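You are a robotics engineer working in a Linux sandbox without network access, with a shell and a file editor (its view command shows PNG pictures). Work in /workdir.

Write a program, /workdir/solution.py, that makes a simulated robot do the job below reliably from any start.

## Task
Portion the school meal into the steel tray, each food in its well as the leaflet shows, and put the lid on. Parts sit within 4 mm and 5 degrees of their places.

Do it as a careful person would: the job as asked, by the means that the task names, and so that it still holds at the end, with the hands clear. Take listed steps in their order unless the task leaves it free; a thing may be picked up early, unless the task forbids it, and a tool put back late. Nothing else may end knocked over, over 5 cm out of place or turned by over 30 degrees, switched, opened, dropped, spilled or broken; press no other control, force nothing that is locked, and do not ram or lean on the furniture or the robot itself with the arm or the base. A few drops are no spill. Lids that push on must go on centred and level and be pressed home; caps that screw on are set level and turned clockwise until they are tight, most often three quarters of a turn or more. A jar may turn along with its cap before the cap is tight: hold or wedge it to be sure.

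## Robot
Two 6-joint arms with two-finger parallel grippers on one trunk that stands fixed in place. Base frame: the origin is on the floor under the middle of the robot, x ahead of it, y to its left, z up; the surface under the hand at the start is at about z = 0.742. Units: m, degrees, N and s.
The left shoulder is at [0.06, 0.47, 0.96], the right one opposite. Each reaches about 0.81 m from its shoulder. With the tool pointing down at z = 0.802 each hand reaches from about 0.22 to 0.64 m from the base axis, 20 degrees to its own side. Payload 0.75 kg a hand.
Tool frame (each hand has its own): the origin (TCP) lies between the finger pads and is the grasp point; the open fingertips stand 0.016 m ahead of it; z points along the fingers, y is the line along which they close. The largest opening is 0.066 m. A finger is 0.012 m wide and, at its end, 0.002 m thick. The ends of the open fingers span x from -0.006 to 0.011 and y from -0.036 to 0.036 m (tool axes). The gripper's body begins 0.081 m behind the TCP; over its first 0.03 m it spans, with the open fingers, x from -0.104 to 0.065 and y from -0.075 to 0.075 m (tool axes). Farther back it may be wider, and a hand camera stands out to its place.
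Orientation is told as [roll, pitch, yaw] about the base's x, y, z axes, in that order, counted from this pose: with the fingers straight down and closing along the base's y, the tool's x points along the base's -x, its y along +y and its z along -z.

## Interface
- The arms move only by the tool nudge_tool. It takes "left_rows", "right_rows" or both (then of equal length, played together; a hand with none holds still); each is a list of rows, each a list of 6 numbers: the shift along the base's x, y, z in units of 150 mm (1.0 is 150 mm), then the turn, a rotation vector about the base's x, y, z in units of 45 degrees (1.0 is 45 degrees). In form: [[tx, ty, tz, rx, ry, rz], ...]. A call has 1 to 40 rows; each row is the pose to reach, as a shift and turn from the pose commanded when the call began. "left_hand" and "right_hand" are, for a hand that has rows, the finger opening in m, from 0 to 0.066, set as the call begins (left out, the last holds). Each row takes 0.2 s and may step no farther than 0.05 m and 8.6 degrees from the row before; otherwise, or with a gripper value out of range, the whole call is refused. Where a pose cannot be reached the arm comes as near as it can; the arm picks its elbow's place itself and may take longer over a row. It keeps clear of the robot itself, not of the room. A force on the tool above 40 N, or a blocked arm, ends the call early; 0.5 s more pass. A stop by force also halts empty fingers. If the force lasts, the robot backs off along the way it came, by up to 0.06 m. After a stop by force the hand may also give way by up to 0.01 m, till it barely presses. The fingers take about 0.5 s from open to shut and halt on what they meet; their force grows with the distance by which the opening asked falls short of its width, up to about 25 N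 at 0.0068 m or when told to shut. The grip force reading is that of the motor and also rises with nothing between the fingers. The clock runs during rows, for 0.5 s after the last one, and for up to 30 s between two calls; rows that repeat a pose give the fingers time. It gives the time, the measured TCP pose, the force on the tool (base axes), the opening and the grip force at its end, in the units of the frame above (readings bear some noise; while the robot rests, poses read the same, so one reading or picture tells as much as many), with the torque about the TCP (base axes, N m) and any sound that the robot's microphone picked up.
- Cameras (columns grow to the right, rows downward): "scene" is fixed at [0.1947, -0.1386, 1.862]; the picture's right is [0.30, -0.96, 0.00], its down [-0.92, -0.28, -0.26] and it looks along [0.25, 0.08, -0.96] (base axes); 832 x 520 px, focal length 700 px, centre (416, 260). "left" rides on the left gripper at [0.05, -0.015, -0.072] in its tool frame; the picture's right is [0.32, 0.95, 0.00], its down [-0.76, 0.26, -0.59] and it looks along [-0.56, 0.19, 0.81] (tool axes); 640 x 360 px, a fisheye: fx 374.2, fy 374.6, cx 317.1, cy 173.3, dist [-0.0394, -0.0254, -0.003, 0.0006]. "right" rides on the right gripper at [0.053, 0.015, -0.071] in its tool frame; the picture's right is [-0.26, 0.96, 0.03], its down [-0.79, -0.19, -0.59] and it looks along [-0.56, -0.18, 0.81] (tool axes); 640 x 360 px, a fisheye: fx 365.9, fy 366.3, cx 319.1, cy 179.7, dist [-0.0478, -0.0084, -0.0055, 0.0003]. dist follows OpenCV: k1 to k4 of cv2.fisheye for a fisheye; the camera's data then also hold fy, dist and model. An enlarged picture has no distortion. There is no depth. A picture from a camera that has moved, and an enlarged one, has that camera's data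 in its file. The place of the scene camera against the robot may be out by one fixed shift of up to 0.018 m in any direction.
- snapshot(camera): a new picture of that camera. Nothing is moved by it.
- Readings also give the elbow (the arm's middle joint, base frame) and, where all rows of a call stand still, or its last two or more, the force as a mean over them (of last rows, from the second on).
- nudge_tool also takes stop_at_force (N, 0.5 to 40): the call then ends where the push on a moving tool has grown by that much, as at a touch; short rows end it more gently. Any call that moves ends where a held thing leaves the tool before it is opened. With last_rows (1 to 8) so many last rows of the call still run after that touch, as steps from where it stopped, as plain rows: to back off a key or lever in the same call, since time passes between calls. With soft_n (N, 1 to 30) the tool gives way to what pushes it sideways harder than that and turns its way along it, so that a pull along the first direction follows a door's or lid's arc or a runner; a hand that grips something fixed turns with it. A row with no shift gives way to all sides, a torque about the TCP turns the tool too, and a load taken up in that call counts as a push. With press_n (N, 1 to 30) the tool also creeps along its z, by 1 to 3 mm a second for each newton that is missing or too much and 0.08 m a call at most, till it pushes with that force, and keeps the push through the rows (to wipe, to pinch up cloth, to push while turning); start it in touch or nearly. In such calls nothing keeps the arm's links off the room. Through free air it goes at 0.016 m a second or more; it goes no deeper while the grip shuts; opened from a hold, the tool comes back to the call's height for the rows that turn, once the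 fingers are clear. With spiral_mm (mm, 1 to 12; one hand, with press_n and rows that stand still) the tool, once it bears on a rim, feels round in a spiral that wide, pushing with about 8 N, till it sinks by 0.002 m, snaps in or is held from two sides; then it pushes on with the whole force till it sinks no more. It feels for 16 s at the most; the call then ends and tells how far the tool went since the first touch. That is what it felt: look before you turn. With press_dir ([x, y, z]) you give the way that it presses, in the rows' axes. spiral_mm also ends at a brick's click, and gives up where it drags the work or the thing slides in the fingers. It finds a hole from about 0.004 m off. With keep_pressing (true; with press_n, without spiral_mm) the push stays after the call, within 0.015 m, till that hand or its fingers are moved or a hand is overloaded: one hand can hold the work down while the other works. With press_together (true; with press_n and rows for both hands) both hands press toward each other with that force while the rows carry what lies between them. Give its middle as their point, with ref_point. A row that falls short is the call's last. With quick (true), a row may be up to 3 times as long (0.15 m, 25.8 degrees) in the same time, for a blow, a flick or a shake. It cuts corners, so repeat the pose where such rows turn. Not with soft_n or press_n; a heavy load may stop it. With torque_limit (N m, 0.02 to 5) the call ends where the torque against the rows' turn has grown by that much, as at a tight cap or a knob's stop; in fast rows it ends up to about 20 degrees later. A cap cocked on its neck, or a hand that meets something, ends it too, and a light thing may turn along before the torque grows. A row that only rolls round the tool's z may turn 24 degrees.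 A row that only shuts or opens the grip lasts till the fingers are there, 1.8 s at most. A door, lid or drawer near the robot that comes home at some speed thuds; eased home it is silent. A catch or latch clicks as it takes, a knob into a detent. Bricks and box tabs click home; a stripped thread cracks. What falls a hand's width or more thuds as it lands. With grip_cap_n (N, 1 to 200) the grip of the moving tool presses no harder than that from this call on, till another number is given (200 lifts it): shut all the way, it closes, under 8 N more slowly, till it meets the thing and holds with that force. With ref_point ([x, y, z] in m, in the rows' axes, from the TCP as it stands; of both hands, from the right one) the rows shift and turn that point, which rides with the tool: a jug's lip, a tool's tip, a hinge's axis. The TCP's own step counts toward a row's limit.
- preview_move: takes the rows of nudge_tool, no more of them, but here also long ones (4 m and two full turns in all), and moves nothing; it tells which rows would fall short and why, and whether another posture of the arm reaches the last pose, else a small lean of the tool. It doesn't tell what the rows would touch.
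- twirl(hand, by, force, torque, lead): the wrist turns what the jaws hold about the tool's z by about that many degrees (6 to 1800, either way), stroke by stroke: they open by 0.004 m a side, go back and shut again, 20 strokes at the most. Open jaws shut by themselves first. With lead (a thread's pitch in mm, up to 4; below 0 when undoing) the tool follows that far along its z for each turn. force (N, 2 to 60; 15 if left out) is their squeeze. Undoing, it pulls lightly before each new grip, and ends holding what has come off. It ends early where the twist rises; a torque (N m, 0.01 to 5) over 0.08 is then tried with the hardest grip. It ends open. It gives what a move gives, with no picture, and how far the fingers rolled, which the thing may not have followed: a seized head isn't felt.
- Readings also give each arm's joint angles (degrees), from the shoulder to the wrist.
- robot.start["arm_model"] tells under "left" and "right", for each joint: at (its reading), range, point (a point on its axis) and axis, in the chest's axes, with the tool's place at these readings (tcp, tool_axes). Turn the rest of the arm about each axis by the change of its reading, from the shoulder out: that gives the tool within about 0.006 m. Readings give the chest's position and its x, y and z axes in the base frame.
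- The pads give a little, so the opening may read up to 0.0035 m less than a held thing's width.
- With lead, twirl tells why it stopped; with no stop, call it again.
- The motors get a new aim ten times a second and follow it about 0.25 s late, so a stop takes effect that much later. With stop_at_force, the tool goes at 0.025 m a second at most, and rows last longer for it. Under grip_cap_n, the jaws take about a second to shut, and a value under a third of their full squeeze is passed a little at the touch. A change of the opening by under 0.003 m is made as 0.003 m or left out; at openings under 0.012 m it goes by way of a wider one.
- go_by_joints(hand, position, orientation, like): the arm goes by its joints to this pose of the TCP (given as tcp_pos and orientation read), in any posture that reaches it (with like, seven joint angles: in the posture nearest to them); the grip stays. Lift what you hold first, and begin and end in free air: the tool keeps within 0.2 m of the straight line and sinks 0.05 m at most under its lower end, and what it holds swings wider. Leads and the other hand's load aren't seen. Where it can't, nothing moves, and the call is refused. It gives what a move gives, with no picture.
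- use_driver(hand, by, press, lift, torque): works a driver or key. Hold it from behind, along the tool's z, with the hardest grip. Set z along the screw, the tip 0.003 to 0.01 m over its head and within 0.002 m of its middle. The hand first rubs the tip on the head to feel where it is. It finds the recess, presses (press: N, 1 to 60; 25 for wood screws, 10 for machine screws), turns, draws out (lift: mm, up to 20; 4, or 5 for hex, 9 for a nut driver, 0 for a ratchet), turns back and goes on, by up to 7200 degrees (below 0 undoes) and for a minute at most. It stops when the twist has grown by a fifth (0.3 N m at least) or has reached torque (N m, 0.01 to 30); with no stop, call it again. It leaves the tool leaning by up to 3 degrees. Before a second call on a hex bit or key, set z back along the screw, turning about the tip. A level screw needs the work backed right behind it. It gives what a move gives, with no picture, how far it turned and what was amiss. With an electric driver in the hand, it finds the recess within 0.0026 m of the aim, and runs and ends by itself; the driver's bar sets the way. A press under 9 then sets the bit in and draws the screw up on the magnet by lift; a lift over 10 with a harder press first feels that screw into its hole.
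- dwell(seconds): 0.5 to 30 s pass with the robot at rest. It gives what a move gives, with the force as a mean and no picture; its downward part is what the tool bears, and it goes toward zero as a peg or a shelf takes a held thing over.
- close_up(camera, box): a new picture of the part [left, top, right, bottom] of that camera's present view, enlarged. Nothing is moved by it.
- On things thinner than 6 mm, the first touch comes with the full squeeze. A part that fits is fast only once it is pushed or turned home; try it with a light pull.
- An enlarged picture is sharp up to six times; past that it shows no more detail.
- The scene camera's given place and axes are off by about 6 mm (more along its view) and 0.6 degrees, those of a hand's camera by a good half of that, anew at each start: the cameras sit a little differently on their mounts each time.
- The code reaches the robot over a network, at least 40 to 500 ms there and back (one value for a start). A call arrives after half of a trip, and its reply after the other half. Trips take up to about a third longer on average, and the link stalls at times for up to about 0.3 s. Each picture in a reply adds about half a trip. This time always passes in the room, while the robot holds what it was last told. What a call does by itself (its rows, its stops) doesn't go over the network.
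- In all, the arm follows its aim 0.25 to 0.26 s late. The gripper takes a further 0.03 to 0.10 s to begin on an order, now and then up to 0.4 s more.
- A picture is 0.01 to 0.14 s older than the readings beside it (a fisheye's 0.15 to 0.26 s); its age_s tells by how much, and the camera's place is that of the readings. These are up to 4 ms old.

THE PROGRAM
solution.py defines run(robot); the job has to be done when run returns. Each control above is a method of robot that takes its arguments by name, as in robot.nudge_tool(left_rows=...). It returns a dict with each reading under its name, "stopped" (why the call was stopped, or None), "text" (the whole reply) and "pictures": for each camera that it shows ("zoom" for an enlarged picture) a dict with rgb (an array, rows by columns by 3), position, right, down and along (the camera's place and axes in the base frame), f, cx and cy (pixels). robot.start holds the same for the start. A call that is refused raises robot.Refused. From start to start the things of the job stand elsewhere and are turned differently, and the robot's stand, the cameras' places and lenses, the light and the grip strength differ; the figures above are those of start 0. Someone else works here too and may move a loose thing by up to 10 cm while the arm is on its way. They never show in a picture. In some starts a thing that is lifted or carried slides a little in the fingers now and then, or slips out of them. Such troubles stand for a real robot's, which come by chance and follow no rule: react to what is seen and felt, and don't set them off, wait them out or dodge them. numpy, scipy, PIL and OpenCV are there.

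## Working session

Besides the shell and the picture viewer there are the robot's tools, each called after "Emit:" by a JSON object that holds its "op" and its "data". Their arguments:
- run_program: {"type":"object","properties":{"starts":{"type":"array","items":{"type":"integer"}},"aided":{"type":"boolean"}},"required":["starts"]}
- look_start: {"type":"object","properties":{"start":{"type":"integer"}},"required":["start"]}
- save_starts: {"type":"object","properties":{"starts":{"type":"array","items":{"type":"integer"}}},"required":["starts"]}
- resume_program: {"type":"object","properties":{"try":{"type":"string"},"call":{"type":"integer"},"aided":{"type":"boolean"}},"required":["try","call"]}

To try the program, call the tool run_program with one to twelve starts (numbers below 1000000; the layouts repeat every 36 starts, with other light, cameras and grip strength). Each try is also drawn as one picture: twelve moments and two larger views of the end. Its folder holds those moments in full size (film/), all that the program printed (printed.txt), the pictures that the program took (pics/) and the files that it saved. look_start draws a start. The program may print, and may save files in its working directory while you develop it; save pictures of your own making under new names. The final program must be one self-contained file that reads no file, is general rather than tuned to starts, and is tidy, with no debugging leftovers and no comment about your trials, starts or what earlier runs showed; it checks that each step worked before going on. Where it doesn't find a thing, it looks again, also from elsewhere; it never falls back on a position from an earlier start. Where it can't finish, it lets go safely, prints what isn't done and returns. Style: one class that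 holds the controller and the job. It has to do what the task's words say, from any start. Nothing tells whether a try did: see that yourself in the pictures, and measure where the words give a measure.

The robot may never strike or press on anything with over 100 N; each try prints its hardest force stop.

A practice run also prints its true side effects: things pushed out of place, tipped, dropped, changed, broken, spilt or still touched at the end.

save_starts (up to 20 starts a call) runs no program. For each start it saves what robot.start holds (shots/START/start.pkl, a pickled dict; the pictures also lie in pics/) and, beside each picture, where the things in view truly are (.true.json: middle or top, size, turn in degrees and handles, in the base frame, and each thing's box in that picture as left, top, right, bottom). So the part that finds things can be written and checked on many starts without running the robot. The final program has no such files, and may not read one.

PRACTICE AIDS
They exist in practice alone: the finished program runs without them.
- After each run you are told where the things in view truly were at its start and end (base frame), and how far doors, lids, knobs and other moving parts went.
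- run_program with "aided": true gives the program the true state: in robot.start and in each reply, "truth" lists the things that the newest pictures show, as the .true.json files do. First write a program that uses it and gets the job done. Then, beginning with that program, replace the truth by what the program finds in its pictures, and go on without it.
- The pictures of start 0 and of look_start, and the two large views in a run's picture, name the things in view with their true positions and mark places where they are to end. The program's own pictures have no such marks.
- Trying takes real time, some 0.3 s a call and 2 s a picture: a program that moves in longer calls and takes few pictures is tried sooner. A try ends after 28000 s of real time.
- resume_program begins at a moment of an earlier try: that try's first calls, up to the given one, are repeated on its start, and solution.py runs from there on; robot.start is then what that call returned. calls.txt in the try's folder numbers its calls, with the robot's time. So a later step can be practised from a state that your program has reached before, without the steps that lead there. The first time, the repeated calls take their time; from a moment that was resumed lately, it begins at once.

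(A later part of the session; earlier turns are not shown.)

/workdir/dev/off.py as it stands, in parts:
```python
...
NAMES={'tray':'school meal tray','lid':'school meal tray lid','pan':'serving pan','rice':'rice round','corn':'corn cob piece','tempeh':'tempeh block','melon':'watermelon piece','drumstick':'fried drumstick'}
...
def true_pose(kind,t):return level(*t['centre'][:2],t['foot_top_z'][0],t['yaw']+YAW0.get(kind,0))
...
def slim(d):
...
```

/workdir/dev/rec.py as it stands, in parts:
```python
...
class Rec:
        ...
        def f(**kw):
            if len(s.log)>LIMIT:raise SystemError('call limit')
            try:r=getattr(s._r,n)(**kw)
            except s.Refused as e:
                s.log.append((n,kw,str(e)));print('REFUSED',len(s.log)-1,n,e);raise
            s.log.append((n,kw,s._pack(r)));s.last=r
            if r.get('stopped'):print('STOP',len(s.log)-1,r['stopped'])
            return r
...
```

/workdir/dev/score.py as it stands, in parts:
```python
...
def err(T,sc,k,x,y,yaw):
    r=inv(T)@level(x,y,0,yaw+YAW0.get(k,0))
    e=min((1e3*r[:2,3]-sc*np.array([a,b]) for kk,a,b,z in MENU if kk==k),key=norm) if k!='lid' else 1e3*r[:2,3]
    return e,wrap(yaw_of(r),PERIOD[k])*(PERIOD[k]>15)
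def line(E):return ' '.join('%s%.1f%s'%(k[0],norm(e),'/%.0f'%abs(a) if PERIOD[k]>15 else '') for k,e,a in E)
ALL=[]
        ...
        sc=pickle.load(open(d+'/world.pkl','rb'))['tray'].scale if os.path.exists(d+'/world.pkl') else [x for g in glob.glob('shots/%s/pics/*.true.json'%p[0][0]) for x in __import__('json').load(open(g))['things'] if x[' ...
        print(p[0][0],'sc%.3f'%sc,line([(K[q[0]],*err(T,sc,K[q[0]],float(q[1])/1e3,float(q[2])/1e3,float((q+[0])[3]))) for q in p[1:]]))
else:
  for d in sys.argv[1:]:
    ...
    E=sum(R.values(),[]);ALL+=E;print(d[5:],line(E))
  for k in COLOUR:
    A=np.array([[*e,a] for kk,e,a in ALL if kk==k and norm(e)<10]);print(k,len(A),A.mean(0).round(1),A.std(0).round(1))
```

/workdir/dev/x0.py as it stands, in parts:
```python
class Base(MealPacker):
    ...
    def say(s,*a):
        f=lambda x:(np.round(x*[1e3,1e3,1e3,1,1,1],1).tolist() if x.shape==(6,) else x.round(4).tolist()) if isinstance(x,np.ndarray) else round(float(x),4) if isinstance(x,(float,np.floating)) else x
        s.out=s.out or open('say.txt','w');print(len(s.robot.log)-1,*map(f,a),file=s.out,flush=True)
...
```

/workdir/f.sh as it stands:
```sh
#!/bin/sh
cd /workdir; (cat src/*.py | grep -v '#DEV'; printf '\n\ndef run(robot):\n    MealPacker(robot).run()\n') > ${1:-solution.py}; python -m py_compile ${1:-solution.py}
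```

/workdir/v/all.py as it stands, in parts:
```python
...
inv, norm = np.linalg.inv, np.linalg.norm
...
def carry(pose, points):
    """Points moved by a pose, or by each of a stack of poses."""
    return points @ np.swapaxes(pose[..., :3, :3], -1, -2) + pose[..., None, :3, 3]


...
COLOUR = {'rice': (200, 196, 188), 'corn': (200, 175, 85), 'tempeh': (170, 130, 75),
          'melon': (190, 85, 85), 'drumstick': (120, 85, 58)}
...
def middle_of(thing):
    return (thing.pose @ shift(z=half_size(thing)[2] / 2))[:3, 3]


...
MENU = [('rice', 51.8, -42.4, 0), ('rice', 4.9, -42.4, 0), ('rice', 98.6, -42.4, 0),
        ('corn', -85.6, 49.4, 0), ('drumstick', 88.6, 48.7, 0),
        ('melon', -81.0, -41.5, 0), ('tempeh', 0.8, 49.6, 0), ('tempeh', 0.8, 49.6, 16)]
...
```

View /workdir/v/leafs.png

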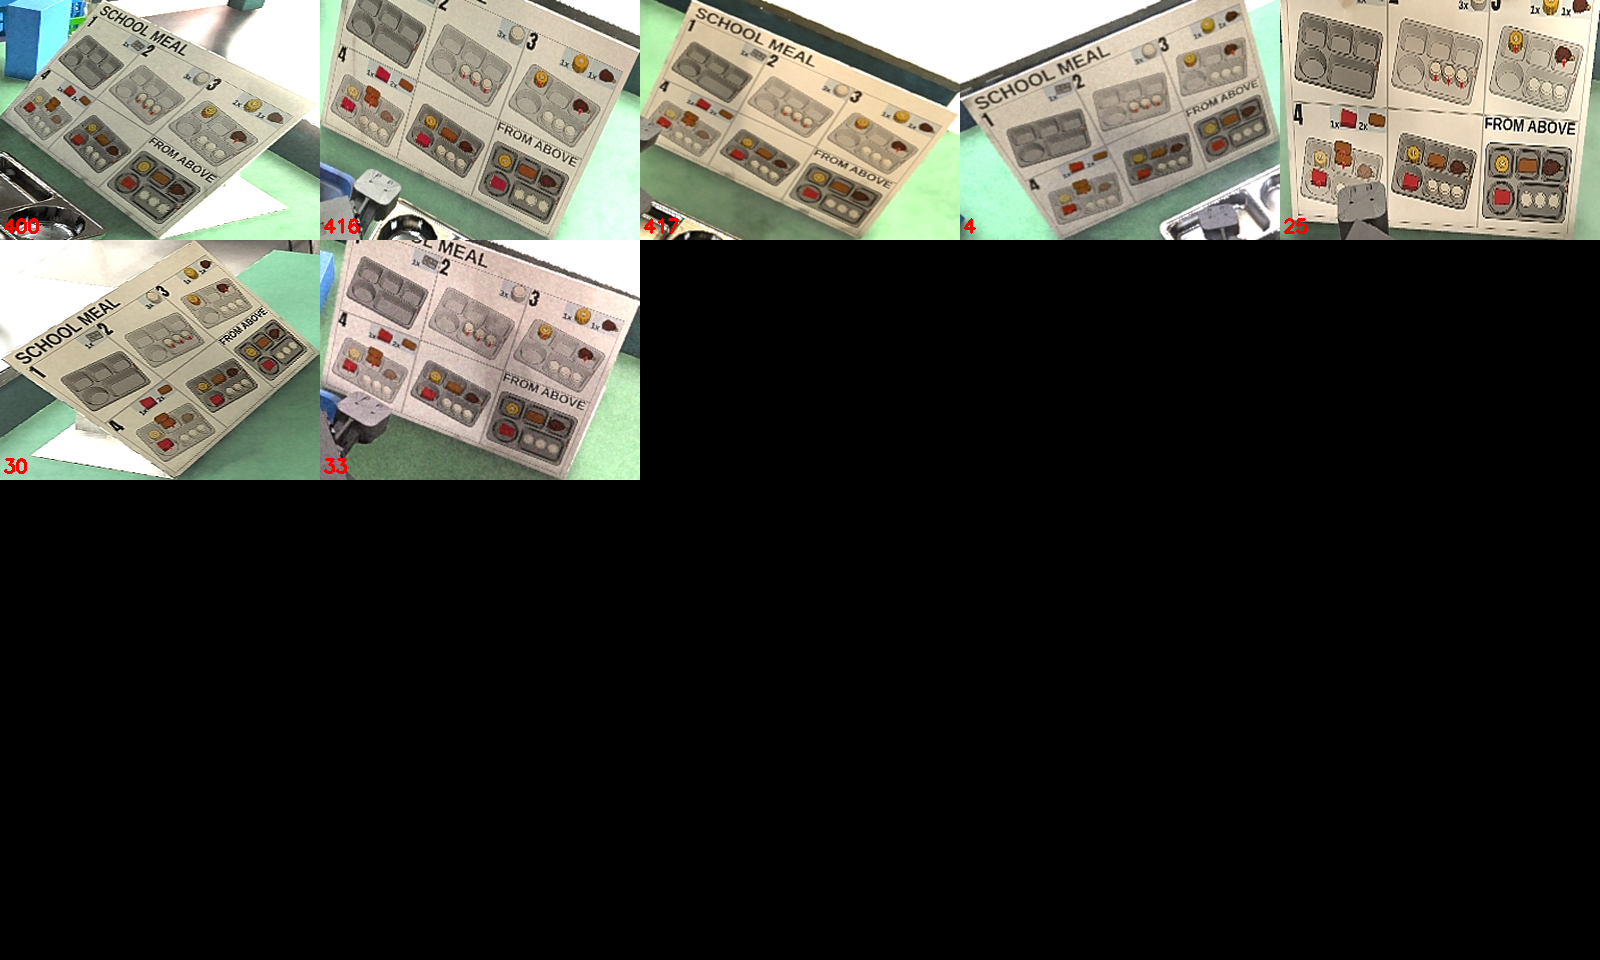

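```bash
cd /workdir && ./f.sh && wc solution.py && grep -n "DEV\|truth\|open(" solution.py; python -m pyflakes solution.py 2>&1 | head; df -h . | tail -1
```

```text
  2025  12405 106203 solution.py
python3.13: No module named pyflakes
/dev/vda        252G   30G   52G  37% /
```

Emit:
{"op": "run_program", "data": {"starts": [720,727,734,741,748,755]}}

```text
start 720: the program ran to its end; ended at 2416 s after 891 calls; force stops 0; side effects: none; picture: runs/053_start720/film.png
truly, at the start (base frame, m): school meal tray middle [0.436, -0.109, 0.765], turned -79.0 degrees; rice round middle [0.406, 0.309, 0.765], turned -38.0 degrees; rice round middle [0.41, 0.203, 0.765], turned 122.0 degrees; rice round middle [0.399, 0.139, 0.765], turned -16.0 degrees; tempeh block middle [0.483, 0.287, 0.755], turned 138.0 degrees; tempeh block middle [0.478, 0.216, 0.755], turned -167.0 degrees; fried drumstick middle [0.582, 0.239, 0.762], turned -34.0 degrees; corn cob piece middle [0.483, 0.148, 0.764], turned 17.0 degrees; watermelon piece middle [0.571, 0.16, 0.758], turned -85.0 degrees; school meal tray lid middle [0.431, -0.377, 0.797], turned 15.0 degrees; serving pan middle [0.49, 0.214, 0.754], turned -95.0 degrees; lid stand middle [0.429, -0.365, 0.769], turned -100.0 degrees; leaflet middle [0.762, -0.149, 0.886], turned -99.0 degrees
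truly, at the end (base frame, m): school meal tray middle [0.379, -0.091, 0.765], turned -85.0 degrees; rice round middle [0.387, -0.133, 0.764], turned 56.0 degrees; rice round middle [0.48, -0.126, 0.764], turned 62.0 degrees; rice round middle [0.433, -0.129, 0.764], turned 170.0 degrees; tempeh block middle [0.375, -0.039, 0.754], turned -176.0 degrees; tempeh block middle [0.377, -0.042, 0.77], turned 4.0 degrees; fried drumstick middle [0.463, -0.036, 0.761], turned 6.0 degrees; corn cob piece middle [0.291, -0.048, 0.763], turned 104.0 degrees; watermelon piece middle [0.301, -0.138, 0.757], turned -85.0 degrees; school meal tray lid middle [0.379, -0.092, 0.789], turned 95.0 degrees
The meal is packed.

start 727: the program ran to its end; ended at 2349 s after 858 calls; force stops 0; side effects: none; picture: runs/053_start727/film.png
truly, at the start (base frame, m): school meal tray middle [0.517, -0.205, 0.758], turned 134.0 degrees; rice round middle [0.392, 0.268, 0.757], turned 95.0 degrees; rice round middle [0.386, 0.187, 0.757], turned 119.0 degrees; rice round middle [0.41, 0.104, 0.757], turned 135.0 degrees; tempeh block middle [0.464, 0.235, 0.747], turned -176.0 degrees; tempeh block middle [0.502, 0.184, 0.747], turned -166.0 degrees; fried drumstick middle [0.591, 0.227, 0.754], turned -39.0 degrees; corn cob piece middle [0.47, 0.089, 0.756], turned -12.0 degrees; watermelon piece middle [0.564, 0.121, 0.75], turned -81.0 degrees; school meal tray lid middle [0.514, -0.45, 0.79], turned 151.0 degrees; serving pan middle [0.489, 0.175, 0.745], turned -87.0 degrees
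truly, at the end (base frame, m): school meal tray middle [0.462, -0.156, 0.758], turned 83.0 degrees; rice round middle [0.367, -0.101, 0.757], turned -75.0 degrees; rice round middle [0.463, -0.111, 0.757], turned 9.0 degrees; rice round middle [0.416, -0.106, 0.757], turned 4.0 degrees; tempeh block middle [0.456, -0.206, 0.746], turned -8.0 degrees; tempeh block middle [0.455, -0.205, 0.763], turned -8.0 degrees; fried drumstick middle [0.367, -0.194, 0.753], turned 176.0 degrees; corn cob piece middle [0.545, -0.216, 0.756], turned 46.0 degrees; watermelon piece middle [0.548, -0.123, 0.75], turned 84.0 degrees; school meal tray lid middle [0.463, -0.155, 0.782], turned -97.0 degrees
The meal is packed.

start 734: the program ran to its end; ended at 2383 s after 949 calls; force stops 0; side effects: none; picture: runs/053_start734/film.png
truly, at the start (base frame, m): school meal tray middle [0.675, -0.159, 0.761], turned -113.0 degrees; rice round middle [0.3, 0.173, 0.761], turned -146.0 degrees; rice round middle [0.367, 0.084, 0.761], turned -120.0 degrees; rice round middle [0.401, 0.007, 0.761], turned -169.0 degrees; tempeh block middle [0.386, 0.229, 0.751], turned 66.0 degrees; tempeh block middle [0.448, 0.139, 0.751], turned -36.0 degrees; fried drumstick middle [0.494, 0.261, 0.758], turned 161.0 degrees; corn cob piece middle [0.467, 0.068, 0.76], turned 175.0 degrees; watermelon piece middle [0.56, 0.138, 0.755], turned 32.0 degrees; school meal tray lid middle [0.753, -0.369, 0.794], turned -38.0 degrees; serving pan middle [0.428, 0.145, 0.75], turned -56.0 degrees; serving glove box middle [0.697, 0.387, 0.768], turned 78.0 degrees
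truly, at the end (base frame, m): school meal tray middle [0.564, -0.24, 0.761], turned -42.0 degrees; rice round middle [0.66, -0.195, 0.761], turned -105.0 degrees; rice round middle [0.6, -0.264, 0.761], turned -100.0 degrees; rice round middle [0.631, -0.23, 0.761], turned 142.0 degrees; tempeh block middle [0.527, -0.206, 0.767], turned -133.0 degrees; tempeh block middle [0.526, -0.206, 0.75], turned -134.0 degrees; fried drumstick middle [0.588, -0.139, 0.757], turned 50.0 degrees; corn cob piece middle [0.467, -0.268, 0.76], turned 10.0 degrees; watermelon piece middle [0.541, -0.33, 0.754], turned -42.0 degrees; school meal tray lid middle [0.566, -0.238, 0.786], turned -42.0 degrees
The meal is packed.

start 741: the program ran to its end; ended at 1645 s after 604 calls; force stops 0; side effects: none; picture: runs/053_start741/film.png
truly, at the start (base frame, m): school meal tray middle [0.4, -0.249, 0.767], turned 3.0 degrees; rice round middle [0.339, 0.164, 0.768], turned -122.0 degrees; rice round middle [0.404, 0.019, 0.768], turned -89.0 degrees; rice round middle [0.323, 0.042, 0.768], turned 8.0 degrees; tempeh block middle [0.422, 0.18, 0.758], turned 168.0 degrees; tempeh block middle [0.437, 0.091, 0.758], turned -5.0 degrees; fried drumstick middle [0.529, 0.131, 0.764], turned -159.0 degrees; corn cob piece middle [0.33, 0.103, 0.767], turned 100.0 degrees; watermelon piece middle [0.488, 0.031, 0.761], turned 46.0 degrees; school meal tray lid middle [0.388, -0.56, 0.799], turned 2.0 degrees; serving pan middle [0.422, 0.09, 0.757], turned -94.0 degrees; leaflet middle [0.712, -0.304, 0.874], turned -88.0 degrees
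truly, at the end (base frame, m): school meal tray middle [0.399, -0.258, 0.767], turned 2.0 degrees; rice round middle [0.437, -0.16, 0.767], turned -102.0 degrees; rice round middle [0.441, -0.252, 0.767], turned -42.0 degrees; rice round middle [0.438, -0.206, 0.767], turned -23.0 degrees; tempeh block middle [0.35, -0.261, 0.757], turned 91.0 degrees; tempeh block middle [0.35, -0.261, 0.773], turned -89.0 degrees; fried drumstick middle [0.348, -0.175, 0.763], turned 94.0 degrees; corn cob piece middle [0.356, -0.346, 0.766], turned 112.0 degrees; school meal tray lid middle [0.402, -0.259, 0.791], turned 2.0 degrees; lid stand middle [0.373, -0.569, 0.771], turned -90.0 degrees
The meal is packed.

start 748: the program ran to its end; ended at 1921 s after 700 calls; force stops 0; side effects: none; picture: runs/053_start748/film.png
truly, at the start (base frame, m): school meal tray middle [0.581, -0.147, 0.764], turned 29.0 degrees; rice round middle [0.375, 0.262, 0.764], turned -166.0 degrees; rice round middle [0.369, 0.171, 0.764], turned 62.0 degrees; rice round middle [0.38, 0.101, 0.764], turned 63.0 degrees; tempeh block middle [0.462, 0.273, 0.754], turned -54.0 degrees; tempeh block middle [0.449, 0.208, 0.754], turned -167.0 degrees; fried drumstick middle [0.578, 0.292, 0.761], turned 136.0 degrees; corn cob piece middle [0.48, 0.153, 0.763], turned -62.0 degrees; watermelon piece middle [0.57, 0.174, 0.758], turned -167.0 degrees; school meal tray lid middle [0.591, -0.451, 0.795], turned 101.0 degrees; serving pan middle [0.472, 0.214, 0.754], turned -82.0 degrees
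truly, at the end (base frame, m): school meal tray middle [0.496, -0.197, 0.764], turned 30.0 degrees; rice round middle [0.528, -0.171, 0.763], turned 38.0 degrees; rice round middle [0.485, -0.094, 0.763], turned 143.0 degrees; rice round middle [0.505, -0.134, 0.763], turned 27.0 degrees; tempeh block middle [0.454, -0.22, 0.753], turned -62.0 degrees; tempeh block middle [0.455, -0.218, 0.769], turned -62.0 degrees; fried drumstick middle [0.415, -0.147, 0.76], turned 121.0 degrees; corn cob piece middle [0.494, -0.293, 0.762], turned -50.0 degrees; watermelon piece middle [0.571, -0.245, 0.757], turned 31.0 degrees; school meal tray lid middle [0.496, -0.196, 0.787], turned 29.0 degrees
The meal is packed.

start 755: the program ran to its end; ended at 1749 s after 593 calls; force stops 0; side effects: none; picture: runs/053_start755/film.png
truly, at the start (base frame, m): school meal tray middle [0.477, -0.246, 0.76], turned -5.0 degrees; rice round middle [0.43, 0.182, 0.761], turned -158.0 degrees; rice round middle [0.421, 0.077, 0.761], turned 138.0 degrees; rice round middle [0.427, 0.004, 0.761], turned 66.0 degrees; tempeh block middle [0.484, 0.19, 0.751], turned -84.0 degrees; tempeh block middle [0.501, 0.12, 0.751], turned -7.0 degrees; fried drumstick middle [0.59, 0.041, 0.757], turned 109.0 degrees; corn cob piece middle [0.511, 0.039, 0.76], turned -77.0 degrees; watermelon piece middle [0.605, 0.167, 0.754], turned -164.0 degrees; school meal tray lid middle [0.416, -0.62, 0.792], turned 32.0 degrees; serving pan middle [0.509, 0.106, 0.75], turned -90.0 degrees
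truly, at the end (base frame, m): school meal tray middle [0.473, -0.248, 0.76], turned -5.0 degrees; rice round middle [0.524, -0.155, 0.76], turned -148.0 degrees; rice round middle [0.516, -0.245, 0.76], turned -32.0 degrees; rice round middle [0.518, -0.2, 0.76], turned 55.0 degrees; tempeh block middle [0.424, -0.243, 0.766], turned -96.0 degrees; tempeh block middle [0.423, -0.243, 0.75], turned -96.0 degrees; watermelon piece middle [0.507, -0.331, 0.753], turned -5.0 degrees; school meal tray lid middle [0.472, -0.247, 0.784], turned -5.0 degrees; lid stand middle [0.416, -0.62, 0.765], turned -92.0 degrees
The meal is packed.
```

```bash
cd /workdir; ls runs/053_start720 runs/053_start720/film; ls runs/053_start720/pics | wc -l; tail -3 runs/053_start720/calls.txt | cut -c1-200; cat runs/053_start720/printed.txt; ls runs/053_start720/pics | tail -5
```

```text
runs/053_start720:
calls.txt
film
film.png
pics
printed.txt
solution.py

runs/053_start720/film:
00_0s.png
01_41s.png
02_104s.png
03_215s.png
04_343s.png
05_563s.png
06_792s.png
07_1221s.png
08_1437s.png
09_1691s.png
10_2091s.png
11_2416s.png
492
889 2410.9 s nudge_tool
890 2415.3 s nudge_tool
891 2416.2 s go_by_joints
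The meal is packed.
908_zoom.png
911_zoom.json
911_zoom.png
914_zoom.json
914_zoom.png
```

Emit:
{"op": "save_starts", "data": {"starts": [720,727,734,741,748,755]}}

```text
shots/720: start.pkl, pics/000_scene.true.json, pics/000_right.true.json, pics/000_left.true.json
shots/727: start.pkl, pics/000_scene.true.json, pics/000_right.true.json, pics/000_left.true.json
shots/734: start.pkl, pics/000_scene.true.json, pics/000_right.true.json, pics/000_left.true.json
shots/741: start.pkl, pics/000_scene.true.json, pics/000_right.true.json, pics/000_left.true.json
shots/748: start.pkl, pics/000_scene.true.json, pics/000_right.true.json, pics/000_left.true.json
shots/755: start.pkl, pics/000_scene.true.json, pics/000_right.true.json, pics/000_left.true.json
```

```bash
cd /workdir/dev && cat >> ends.txt <<'EOF'
720 379 -91 -85; r 387 -133; r 480 -126; r 433 -129; t 375 -39 -176; t 377 -42 4; d 463 -36 6; c 291 -48; m 301 -138 -85; l 379 -92 95
727 462 -156 83; r 367 -101; r 463 -111; r 416 -106; t 456 -206 -8; t 455 -205 -8; d 367 -194 176; c 545 -216; m 548 -123 84; l 463 -155 -97
734 564 -240 -42; r 660 -195; r 600 -264; r 631 -230; t 527 -206 -133; t 526 -206 -134; d 588 -139 50; c 467 -268; m 541 -330 -42; l 566 -238 -42
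741 399 -258 2; r 437 -160; r 441 -252; r 438 -206; t 350 -261 91; t 350 -261 -89; d 348 -175 94; c 356 -346; l 402 -259 2
748 496 -197 30; r 528 -171; r 485 -94; r 505 -134; t 454 -220 -62; t 455 -218 -62; d 415 -147 121; c 494 -293; m 571 -245 31; l 496 -196 29
755 473 -248 -5; r 524 -155; r 516 -245; r 518 -200; t 424 -243 -96; t 423 -243 -96; m 507 -331 -5; l 472 -247 -5
EOF
python score.py - < ends.txt
```

```text
720 sc1.004 r0.3 r1.5 r1.3 t2.5/1 t1.9/1 d1.4/1 c2.4 m2.0/0 l1.0/0
727 sc1.014 r1.4 r1.8 r1.2 t0.7/1 t0.8/1 d0.6/3 c2.8 m1.1/1 l1.4/0
734 sc1.011 r2.2 r1.6 r0.3 t0.2/1 t1.2/2 d2.5/2 c3.6 m1.2/0 l2.8/0
741 sc0.986 r0.5 r0.4 r1.0 t1.8/1 t1.8/1 d1.8/2 c3.2 l3.2/0
748 sc0.961 r2.1 r1.2 r1.5 t0.7/2 t2.4/2 d1.7/1 c2.3 m1.6/1 l1.0/1
755 sc0.986 r0.9 r2.3 r1.4 t0.5/1 t1.4/1 m0.1/0 l1.4/0
```

```bash
cd /workdir/dev && python - <<'EOF'
s=open('score.py').read()
s=s.replace("""        print(p[0][0],'sc%.3f'%sc,line([(K[q[0]],*err(T,sc,K[q[0]],float(q[1])/1e3,float(q[2])/1e3,float((q+[0])[3]))) for q in p[1:]]))
""","""        E=[(K[q[0]],*err(T,sc,K[q[0]],float(q[1])/1e3,float(q[2])/1e3,float((q+[0])[3]))) for q in p[1:]];ALL+=E
        print(p[0][0],'sc%.3f'%sc,line(E),*[(k[0]+str(e.round(1))) for k,e,a in E if norm(e)>2.2])
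""")
s=s.replace("""  for k in COLOUR:
    A=""","""for k in COLOUR:
    A=""")
open('score.py','w').write(s)
EOF
python score.py - < ends.txt; python score.py $(cd ..; ls -d runs/04[3-5]* runs/05[012]*) | tail -5
```

```text
720 sc1.004 r0.3 r1.5 r1.3 t2.5/1 t1.9/1 d1.4/1 c2.4 m2.0/0 l1.0/0 t[0.  2.5] c[2.2 0.9]
727 sc1.014 r1.4 r1.8 r1.2 t0.7/1 t0.8/1 d0.6/3 c2.8 m1.1/1 l1.4/0 c[-2.7 -0.7]
734 sc1.011 r2.2 r1.6 r0.3 t0.2/1 t1.2/2 d2.5/2 c3.6 m1.2/0 l2.8/0 r[-1.6  1.6] d[2.4 0.6] c[1.  3.4] l[ 2.8 -0.1]
741 sc0.986 r0.5 r0.4 r1.0 t1.8/1 t1.8/1 d1.8/2 c3.2 l3.2/0 c[-1.8 -2.7] l[-1.1 -3. ]
748 sc0.961 r2.1 r1.2 r1.5 t0.7/2 t2.4/2 d1.7/1 c2.3 m1.6/1 l1.0/1 t[ 1.8 -1.6] c[0.3 2.2]
755 sc0.986 r0.9 r2.3 r1.4 t0.5/1 t1.4/1 m0.1/0 l1.4/0 r[ 2.2 -0.8]
rice 18 [ 0.2 -0.1  0. ] [1.  0.9 0. ]
corn 5 [-0.2  0.7  0. ] [1.8 2.1 0. ]
tempeh 12 [ 0.   0.3 -1.2] [1.1 1.  0.4]
melon 5 [-0.4 -0.2  0.4] [0.7 1.1 0.5]
drumstick 5 [ 0.2 -0.4  1.8] [1.4 0.9 0.7]
rice 105 [-0.2  0.6  0. ] [1.4 1.5 0. ]
corn 34 [-0.1  0.5  0. ] [1.1 1.9 0. ]
tempeh 67 [ 0.2  0.7 -0.9] [1.2 1.5 1. ]
melon 34 [-0.3  0.3  0.4] [0.8 1.3 0.9]
drumstick 35 [0.1 0.9 0. ] [1.2 1.6 1.8]
```

```bash
cd /workdir/dev && cat t98.py; cat off.py; cat x0.py | sed -n 1,45p
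```

```text
"""mean shift of the foods against the tray during the lid's stages"""
from off import *
for d in sorted(sum([glob.glob('runs/%s*'%a) for a in sys.argv[1:]],[])):
    S={}
    for l in open(d+'/say.txt'):
        p=l.split()
        if p[1] in('under','hooked','low','rim','out','home') or p[1]=='down' and 'tray' in l:S[p[1]]=int(p[0]),l
    if len(S)<7:continue
    L=slim(d)['log']
    def state(i):
        r=L[i][2]['truth'];t=[x for x in r if x['name']==NAMES['tray']]
        return (np.array(t[0]['centre']) if t else None),[(x['name'],np.array(x['centre'])) for x in r if x['name'] in [NAMES[k] for k in COLOUR] and t and norm(np.subtract(x['centre'],t[0]['centre']))<.15]
    def mv(a,b):
        (ta,fa),(tb,fb)=state(S[a][0]),state(S[b][0])
        if not fa or not fb:return '-'
        D=[min((q-p-(tb-ta) for m,q in fb if m==n),key=norm,default=np.ones(3)) for n,p in fa];D=1e3*np.array([x for x in D if norm(x)<.015])
        return '%2.0f:%.1f/%.1f'%(1e3*norm(tb-ta),norm(D.mean(0)),norm(D-D.mean(0),axis=1).max())
    u=S['under'][1];import re
    print(d[5:].replace('start','').ljust(8),'LS'[int(np.abs(eval(re.findall(r'\[[^\]]*\]',u)[0])).max()>.13)],u.split('[')[-1][:2],*[mv(a,b) for a,b in (('down','hooked'),('hooked','low'),('low','out'),('out','home'),('down','home'))],sep=' | ')
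"""offline helpers: load(run dir) -> (packer with calibration, views, log)"""
import sys,glob,pickle,time,os
os.chdir('/workdir')
exec(compile(''.join(open(f).read() for f in sorted(glob.glob('src/*.py'))),'/workdir/v/all.py','exec'))
open('v/all.py','w').write(''.join(open(f).read() for f in sorted(glob.glob('src/*.py'))))
np.set_printoptions(precision=2,suppress=True,linewidth=170)
def unpack(r):return dict(r,pictures={k:dict(c,rgb=cv2.imdecode(c['rgb'],1)) for k,c in r['pictures'].items()})
class Fake:
    Refused=KeyError
    def close_up(s,**kw):return s.next
def load(d,pick=None):
    D=pickle.load(open(d+'/log.pkl','rb'));L=D['log'];f=Fake();f.start=unpack(L[0][2]);m=MealPacker(f);m.say=m.note=lambda *a:None;m.errors=D['errors'];V=[];m.extra=D.get('extra')
    for i,(n,kw,r) in enumerate(L):
        if isinstance(r,str):continue
        if 'left_tcp_pos' in r:m.reading=r
        if n=='close_up' and (pick is None or pick(i,len(V))):
            f.next=unpack(r);v=m.picture(kw['camera'],(0,0.1),1);v.call=i;v.truth=r.get('truth');V.append(v)
    m.balance_colours(V[:24])
    return m,[m.develop(v) for v in V],L
def truths(L,name):
    for n,kw,r in L:
        t=[x for x in (r.get('truth',[]) if not isinstance(r,str) else []) if x['name']==name]
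        if t:return t
def show(ims,cols,H=None,f='v/a.png'):
    out=[]
    for i in ims:
        i=np.clip(i,0,255).astype(np.uint8);i=cv2.cvtColor(i,cv2.COLOR_GRAY2BGR if i.ndim==2 else cv2.COLOR_RGB2BGR)
        out.append(cv2.resize(i,(i.shape[1]*H//i.shape[0],H),interpolation=cv2.INTER_AREA) if H else i)
    rows=[np.hstack(out[i:i+cols]) for i in range(0,len(out),cols)];W=max(r.shape[1] for r in rows)
    cv2.imwrite(f,np.vstack([np.pad(r,((0,0),(0,W-r.shape[1]),(0,0))) for r in rows]))
def dots(im,uv,col=(255,0,255),r=1):
    for p in np.clip(np.reshape(uv,(-1,2)),-99,9999):cv2.circle(im,(int(round(p[0]*8)),int(round(p[1]*8))),int(r*8),col,-1,cv2.LINE_AA,3)
    return im
if os.path.exists('v/a.png'):os.remove('v/a.png')

NAMES={'tray':'school meal tray','lid':'school meal tray lid','pan':'serving pan','rice':'rice round','corn':'corn cob piece','tempeh':'tempeh block','melon':'watermelon piece','drumstick':'fried drumstick'}
YAW0={'tray':90,'lid':90,'pan':90,'melon':90}
def true_pose(kind,t):return level(*t['centre'][:2],t['foot_top_z'][0],t['yaw']+YAW0.get(kind,0))
def draw(v,things,im=None,col=(255,0,255)):
    im=np.ascontiguousarray(np.clip(v.rgb,0,255).astype(np.uint8)) if im is None else im
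    for t in things:dots(im,project(v,carry(t.pose,outline(v,t,0.004)[0]*t.scale)),col,.7)
    return im
def crop(v,p,r,n=300,things=()):
    z=p-v.pose[:3,3];d=norm(z);z=z/d;x=np.cross(v.pose[:3,1],z);x/=norm(x);y=np.cross(z,x)
    X,Y=np.meshgrid(np.linspace(-r,r,n),np.linspace(-r,r,n));im=v.rgb.clip(0,255).astype(np.uint8)
    im=np.ascontiguousarray(sample(im,project(v,p+X[...,None]*x+Y[...,None]*y)))
    P=np.eye(4);P[:3]=np.c_[x,y,z,v.pose[:3,3]];w=SimpleNamespace(pose=P,centre=np.full(2,n/2-.5),focal=d*n/2/r)
    for t,c in zip(things,[(255,0,255),(0,255,255),(255,255,0)]*5):draw(w,[t],im,c)
    return im
def loadx(d):
    m,V,L=load(d);C={v.call:v for v in V}
    return m,C,L,[(c,SimpleNamespace(**a),SimpleNamespace(**b)) for c,a,b in m.extra]
def replay(L):
    """per nudge: (call, hand, commanded joint path, measured joints, kw, reading)"""
    m=MealPacker.__new__(MealPacker);m.reading=L[0][2];aim={h:m.read_tcp(h) for h in HANDS};o=[]
    for i,(n,kw,r) in enumerate(L):
        if isinstance(r,str) or n not in('nudge_tool','go_by_joints'):continue
        m.reading=r
        if n=='go_by_joints':aim[kw['hand']]=frame(kw['position'],Rotation.from_euler('xyz',kw['orientation'],degrees=True))@TOOL_DOWN;continue
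        h='left' if 'left_rows' in kw else 'right';P=np.array([displaced(aim[h],np.array(x)*np.repeat([.15,45],3)) for x in kw[h+'_rows']]);aim[h]=P[-1]
        o.append((i,h,inverse(h,P,m.flipped(h)),m.joints(h),kw,r))
        if r['stopped']:aim[h]=m.read_tcp(h)
    return o
def slim(d):
    f=d+'/slim.pkl'
    if not os.path.exists(f):
        D=pickle.load(open(d+'/log.pkl','rb'))
        for e in D['log']:
            if not isinstance(e[2],str):
                for c in e[2]['pictures'].values():c['rgb']=None
        pickle.dump(D,open(f,'wb'))
    return pickle.load(open(f,'rb'))
def lazy(d):
    """(m, L, X, view(call)) without decoding all pictures"""
    D=pickle.load(open(d+'/log.pkl','rb'));L=D['log']
    f=Fake();f.start=unpack(L[0][2]);m=MealPacker(f);m.say=m.note=lambda *a:None;m.errors=D['errors']
    X=[(c,SimpleNamespace(**a),SimpleNamespace(**b)) for c,a,b in D.get('extra') or []]
    def view(i):
        m.reading=next(e[2] for e in L[i::-1] if not isinstance(e[2],str) and 'left_tcp_pos' in e[2])
        f.next=unpack(L[i][2]);v=m.picture(L[i][1]['camera'],(0,0.1),1);v.call=i;v.truth=L[i][2].get('truth');return v
    m.pics=[i for i,e in enumerate(L) if e[0]=='close_up']
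    if len(m.errors)!=len(ERROR_SIZE):
        m.errors=0*ERROR_SIZE
        if not os.path.exists(d+'/err.npy'):m.solve_errors([view(i) for i in m.pics[:24]]);np.save(d+'/err.npy',m.errors)
        m.errors=np.load(d+'/err.npy')
    m.balance_colours([view(i) for i in m.pics[:24]])
    return m,L,X,view
def tthing(v,kind,sc):
    return [thing_at(kind,level(*x['centre'],x['yaw']+YAW0.get(kind,0))@shift(z=-half_size(thing_at(kind,np.eye(4),sc))[2]/2),sc) for x in v.truth if x['name']==NAMES[kind]]

class Base(MealPacker):
    NAMES={'tray':'school meal tray','lid':'school meal tray lid','pan':'serving pan','rice':'rice round','corn':'corn cob piece','tempeh':'tempeh block','melon':'watermelon piece','drumstick':'fried drumstick'}
    YAW0={'tray':90,'lid':90,'pan':90,'melon':90}
    tally=[];extra=[];G=None;out=None
    def say(s,*a):
        f=lambda x:(np.round(x*[1e3,1e3,1e3,1,1,1],1).tolist() if x.shape==(6,) else x.round(4).tolist()) if isinstance(x,np.ndarray) else round(float(x),4) if isinstance(x,(float,np.floating)) else x
        s.out=s.out or open('say.txt','w');print(len(s.robot.log)-1,*map(f,a),file=s.out,flush=True)
    def true(s,t):
        for e in s.robot.log[::-1]:
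            if e[0] in('close_up','snapshot','start'):
                c=[x for x in e[2].get('truth',[]) if x['name']==s.NAMES[t.kind]]
                return min(c,key=lambda x:norm(x['centre']-middle_of(t))) if c else None
    def tpose(s,t):
        x=s.true(t)
        return None if x is None else level(*x['centre'],x['yaw']+s.YAW0.get(t.kind,0))@shift(z=-half_size(t)[2]/2)
    def note(s,guess,seen,view):
        s.extra.append((len(s.robot.log)-1,dict(vars(guess)),dict(vars(seen))))
        p=s.tpose(guess);e='-'
        if p is not None:
            if guess.kind=='tray' and view is None:s.G=shift(*(seen.pose-p)[:3,3])
            e=difference(seen.pose,p if s.G is None else s.G@p);e[5]=wrap(yaw_of(p)-yaw_of(seen.pose),PERIOD[guess.kind])*(PERIOD[guess.kind]>15);e[3:5]=s.true(guess)['tilt'],0
        s.say('  see',guess.kind,'m%.2f s%.2f'%(seen.match,seen.seen),difference(guess.pose,seen.pose),'err',e)
    def peek(s,tag):
        if 'truth' not in s.robot.start:return
        s.look('scene',middle_of(s.tray),.24);l,t=s.tpose(s.lid),s.tpose(s.tray)
        if l is None or t is None:return
        rel=difference(np.eye(4),inv(t)@l);rel[5]=wrap(rel[5],180);rel[3]=s.true(s.lid)['tilt']
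        s.say(tag,rel,'tray',difference(s.tray.pose,s.G@t))
    def survey(s):
        s.say('survey');super().survey()
        if not hasattr(s,'saved'):s.saved=1;_pk.dump({k:v for k,v in vars(s).items() if k not in('robot','charts','skyline','extra','out')},open('world.pkl','wb'))
    def persist(s,step,tries):
        def f():
            try:step()
            except Exception as e:s.say('TROUBLE',repr(e),[(x.name,x.lineno) for x in _tb.extract_tb(e.__traceback__)][1:]);raise
        return super().persist(f,tries)
```

```bash
cd /workdir/dev && cat > t111.py <<'EOF'
"""per kind: believed at the last survey vs true then vs true at the end"""
from off import *
R=[]
for d in sorted(sum([glob.glob('runs/%s*'%a) for a in sys.argv[1:]],[])):
    if not os.path.exists(d+'/say.txt'):continue
    S={}
    for l in open(d+'/say.txt'):
        p=l.split()
        if p[1] in('survey','under','home'):S[p[1]]=int(p[0])
    if len(S)<3:continue
    D=slim(d);L=D['log'];X=[(c,SimpleNamespace(**a),SimpleNamespace(**b)) for c,a,b in D['extra'] if S['survey']<c<S['under']]
    def state(i):
        r=L[i][2]['truth'];t=[x for x in r if x['name']==NAMES['tray']]
        if not t:return None
        T=true_pose('tray',t[0]);return [(k,1e3*carry(inv(T),np.array([x['centre']]))[0,:2]) for k in COLOUR for x in r if x['name']==NAMES[k]]
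    tr=[(c,b) for c,a,b in X if a.kind=='tray']
    if len(tr)<2:continue
    T=tr[1][1];A=state(tr[1][0]);B=state(S['home']);got={}
    for c,a,b in X:
        if a.kind in COLOUR:
            p=1e3*carry(inv(T.pose),middle_of(b)[None])[0,:2];i=min((i for i in range(8) if MENU[i][0]==a.kind),key=lambda i:norm(p-T.scale*np.array(MENU[i][1:3])))
            got[i]=p
    for i,p in got.items():
        k=MENU[i][0];g=T.scale*np.array(MENU[i][1:3]);f=lambda Z:min((q for kk,q in Z or [] if kk==k),key=lambda q:norm(q-p),default=np.full(2,np.nan))
        a,b=f(A),f(B)
        if norm(a-p)<9 and norm(b-p)<9:R.append((d[5:],k,p-g,a-p,b-a,b-g))
for k in COLOUR:
    A=np.array([r[2:] for r in R if r[1]==k]);print(k,len(A),*['%s %s %s'%(n,A[:,j].mean(0).round(1),A[:,j].std(0).round(1)) for j,n in enumerate(('believed','true-bel','lid','final'))])
for r in R:
    if r[1]=='corn':print(r[0],*[x.round(1) for x in r[2:]])
EOF
python t111.py 043 044 045 050 051 052
```

```text
rice 104 believed [-0.2  0.4] [1.1 1.1] true-bel [0.  0.1] [1.1 0.9] lid [-0.1 -0.1] [1.3 1.2] final [-0.4  0.5] [1.3 1.4]
corn 34 believed [0.1 0.2] [0.9 0.9] true-bel [-0.3 -0.2] [0.7 0.9] lid [-0.1  0.5] [0.7 2. ] final [-0.4  0.5] [1.2 1.9]
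tempeh 34 believed [ 0.2 -0.1] [1.1 0.8] true-bel [-0.1  0.1] [0.6 0.7] lid [0.1 0.3] [0.8 1.5] final [0.1 0.3] [1.2 1.8]
melon 34 believed [-0.2  0.1] [0.8 1.2] true-bel [ 0.1 -0.2] [0.8 1. ] lid [-0.1  0.1] [0.5 1.1] final [-0.2  0.1] [0.7 1.3]
drumstick 35 believed [-0.   0.6] [0.9 1.3] true-bel [-0.7  0. ] [0.6 0.6] lid [0.1 0.2] [0.8 0.8] final [-0.6  0.8] [1.2 1.6]
043_start2 [-0.   0.2] [0.2 0.6] [-0.4 -0.9] [-0.2 -0.1]
043_start507 [ 0.2 -0.4] [-0.2  0.2] [-0.4 -0.9] [-0.4 -1.1]
043_start510 [0.5 1.4] [-0.2 -2.1] [0.2 1.4] [0.5 0.7]
043_start512 [-0.2 -1. ] [-0.4 -0.9] [0. 0.] [-0.6 -1.9]
043_start514 [ 0.2 -0.6] [-1.4  0.6] [-0.9 -0.5] [-2.1 -0.5]
043_start522 [-0.5 -1.3] [0.5 1.3] [-1.2 -2.5] [-1.2 -2.5]
044_start523 [0.8 1.4] [-0.3 -1.4] [0.9 1.5] [1.4 1.4]
044_start524 [ 1.6 -0.6] [-1.9 -0.3] [-1.1 -0.5] [-1.4 -1.4]
044_start526 [ 0.1 -0.9] [-0.4  0.1] [1.1 0.7] [ 0.8 -0.2]
044_start527 [-0.8  1.7] [ 0.2 -0.8] [0. 0.] [-0.6  1. ]
044_start528 [1.3 1.3] [-1.  -0.2] [0.4 0.6] [0.7 1.7]
045_start535 [-0.3 -0.2] [ 0.2 -0.4] [-0.6  0.5] [-0.6 -0.1]
045_start536 [1.6 0.4] [-1.2 -1.1] [0.3 1. ] [0.7 0.2]
045_start537 [-0.7  0.3] [-0.9  0.6] [ 0. -0.] [-1.6  0.9]
045_start538 [-0.2  0.6] [-1.2  1.1] [0. 0.] [-1.4  1.7]
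045_start540 [ 1.  -0.7] [-0.8 -1.4] [ 1.7 10. ] [1.9 7.8]
045_start545 [-1.9  0.1] [0.8 1.3] [0. 0.] [-1.1  1.5]
050_start576 [0.4 0.8] [-0.4 -0.7] [-0.3  2. ] [-0.2  2. ]
050_start581 [-1.1  0.7] [ 0.2 -0.3] [0.9 1.6] [0.  1.9]
050_start597 [-0.  -0.4] [ 0.1 -1.1] [-0.2  1.5] [-0.1 -0. ]
050_start601 [0.6 1.1] [-0.2 -0.1] [-2.2  0.3] [-1.8  1.3]
050_start605 [-1.3 -0.6] [-1.4 -0.5] [-0. -0.] [-2.7 -1.1]
051_start577 [0.9 1.4] [0.3 0.3] [-0.6 -0.5] [0.6 1.2]
051_start581 [-0.6  1.2] [-0.7 -1.3] [0. 0.] [-1.4 -0.1]
051_start612 [-0.2  1.6] [0.3 0.8] [0.3 3.1] [0.4 5.5]
051_start620 [1.3 1.2] [ 0.2 -1.3] [-0.4 -0.5] [ 1.2 -0.6]
051_start631 [0.8 0.1] [-0.3 -1.6] [0.7 0.7] [ 1.2 -0.7]
051_start646 [-1.1  0.5] [-1.4 -0.1] [0.3 0.6] [-2.2  1.1]
052_start612 [-1.4 -1.7] [0.3 0.8] [0.1 1. ] [-1.   0.2]
052_start620 [ 1.  -0.1] [ 0.3 -0.9] [0.4 0.9] [ 1.7 -0.1]
052_start649 [-0.7  0.5] [-0.1  0.4] [-1.  -2.2] [-1.8 -1.3]
052_start657 [0.8 0.2] [0.6 0.3] [-0.9  0. ] [0.6 0.5]
052_start666 [-0.3 -0.4] [-1.  -0.5] [0.8 0. ] [-0.5 -0.9]
052_start675 [ 0.  -0.2] [-0.4  0.8] [-0.7 -0.7] [-1.1 -0.1]
```

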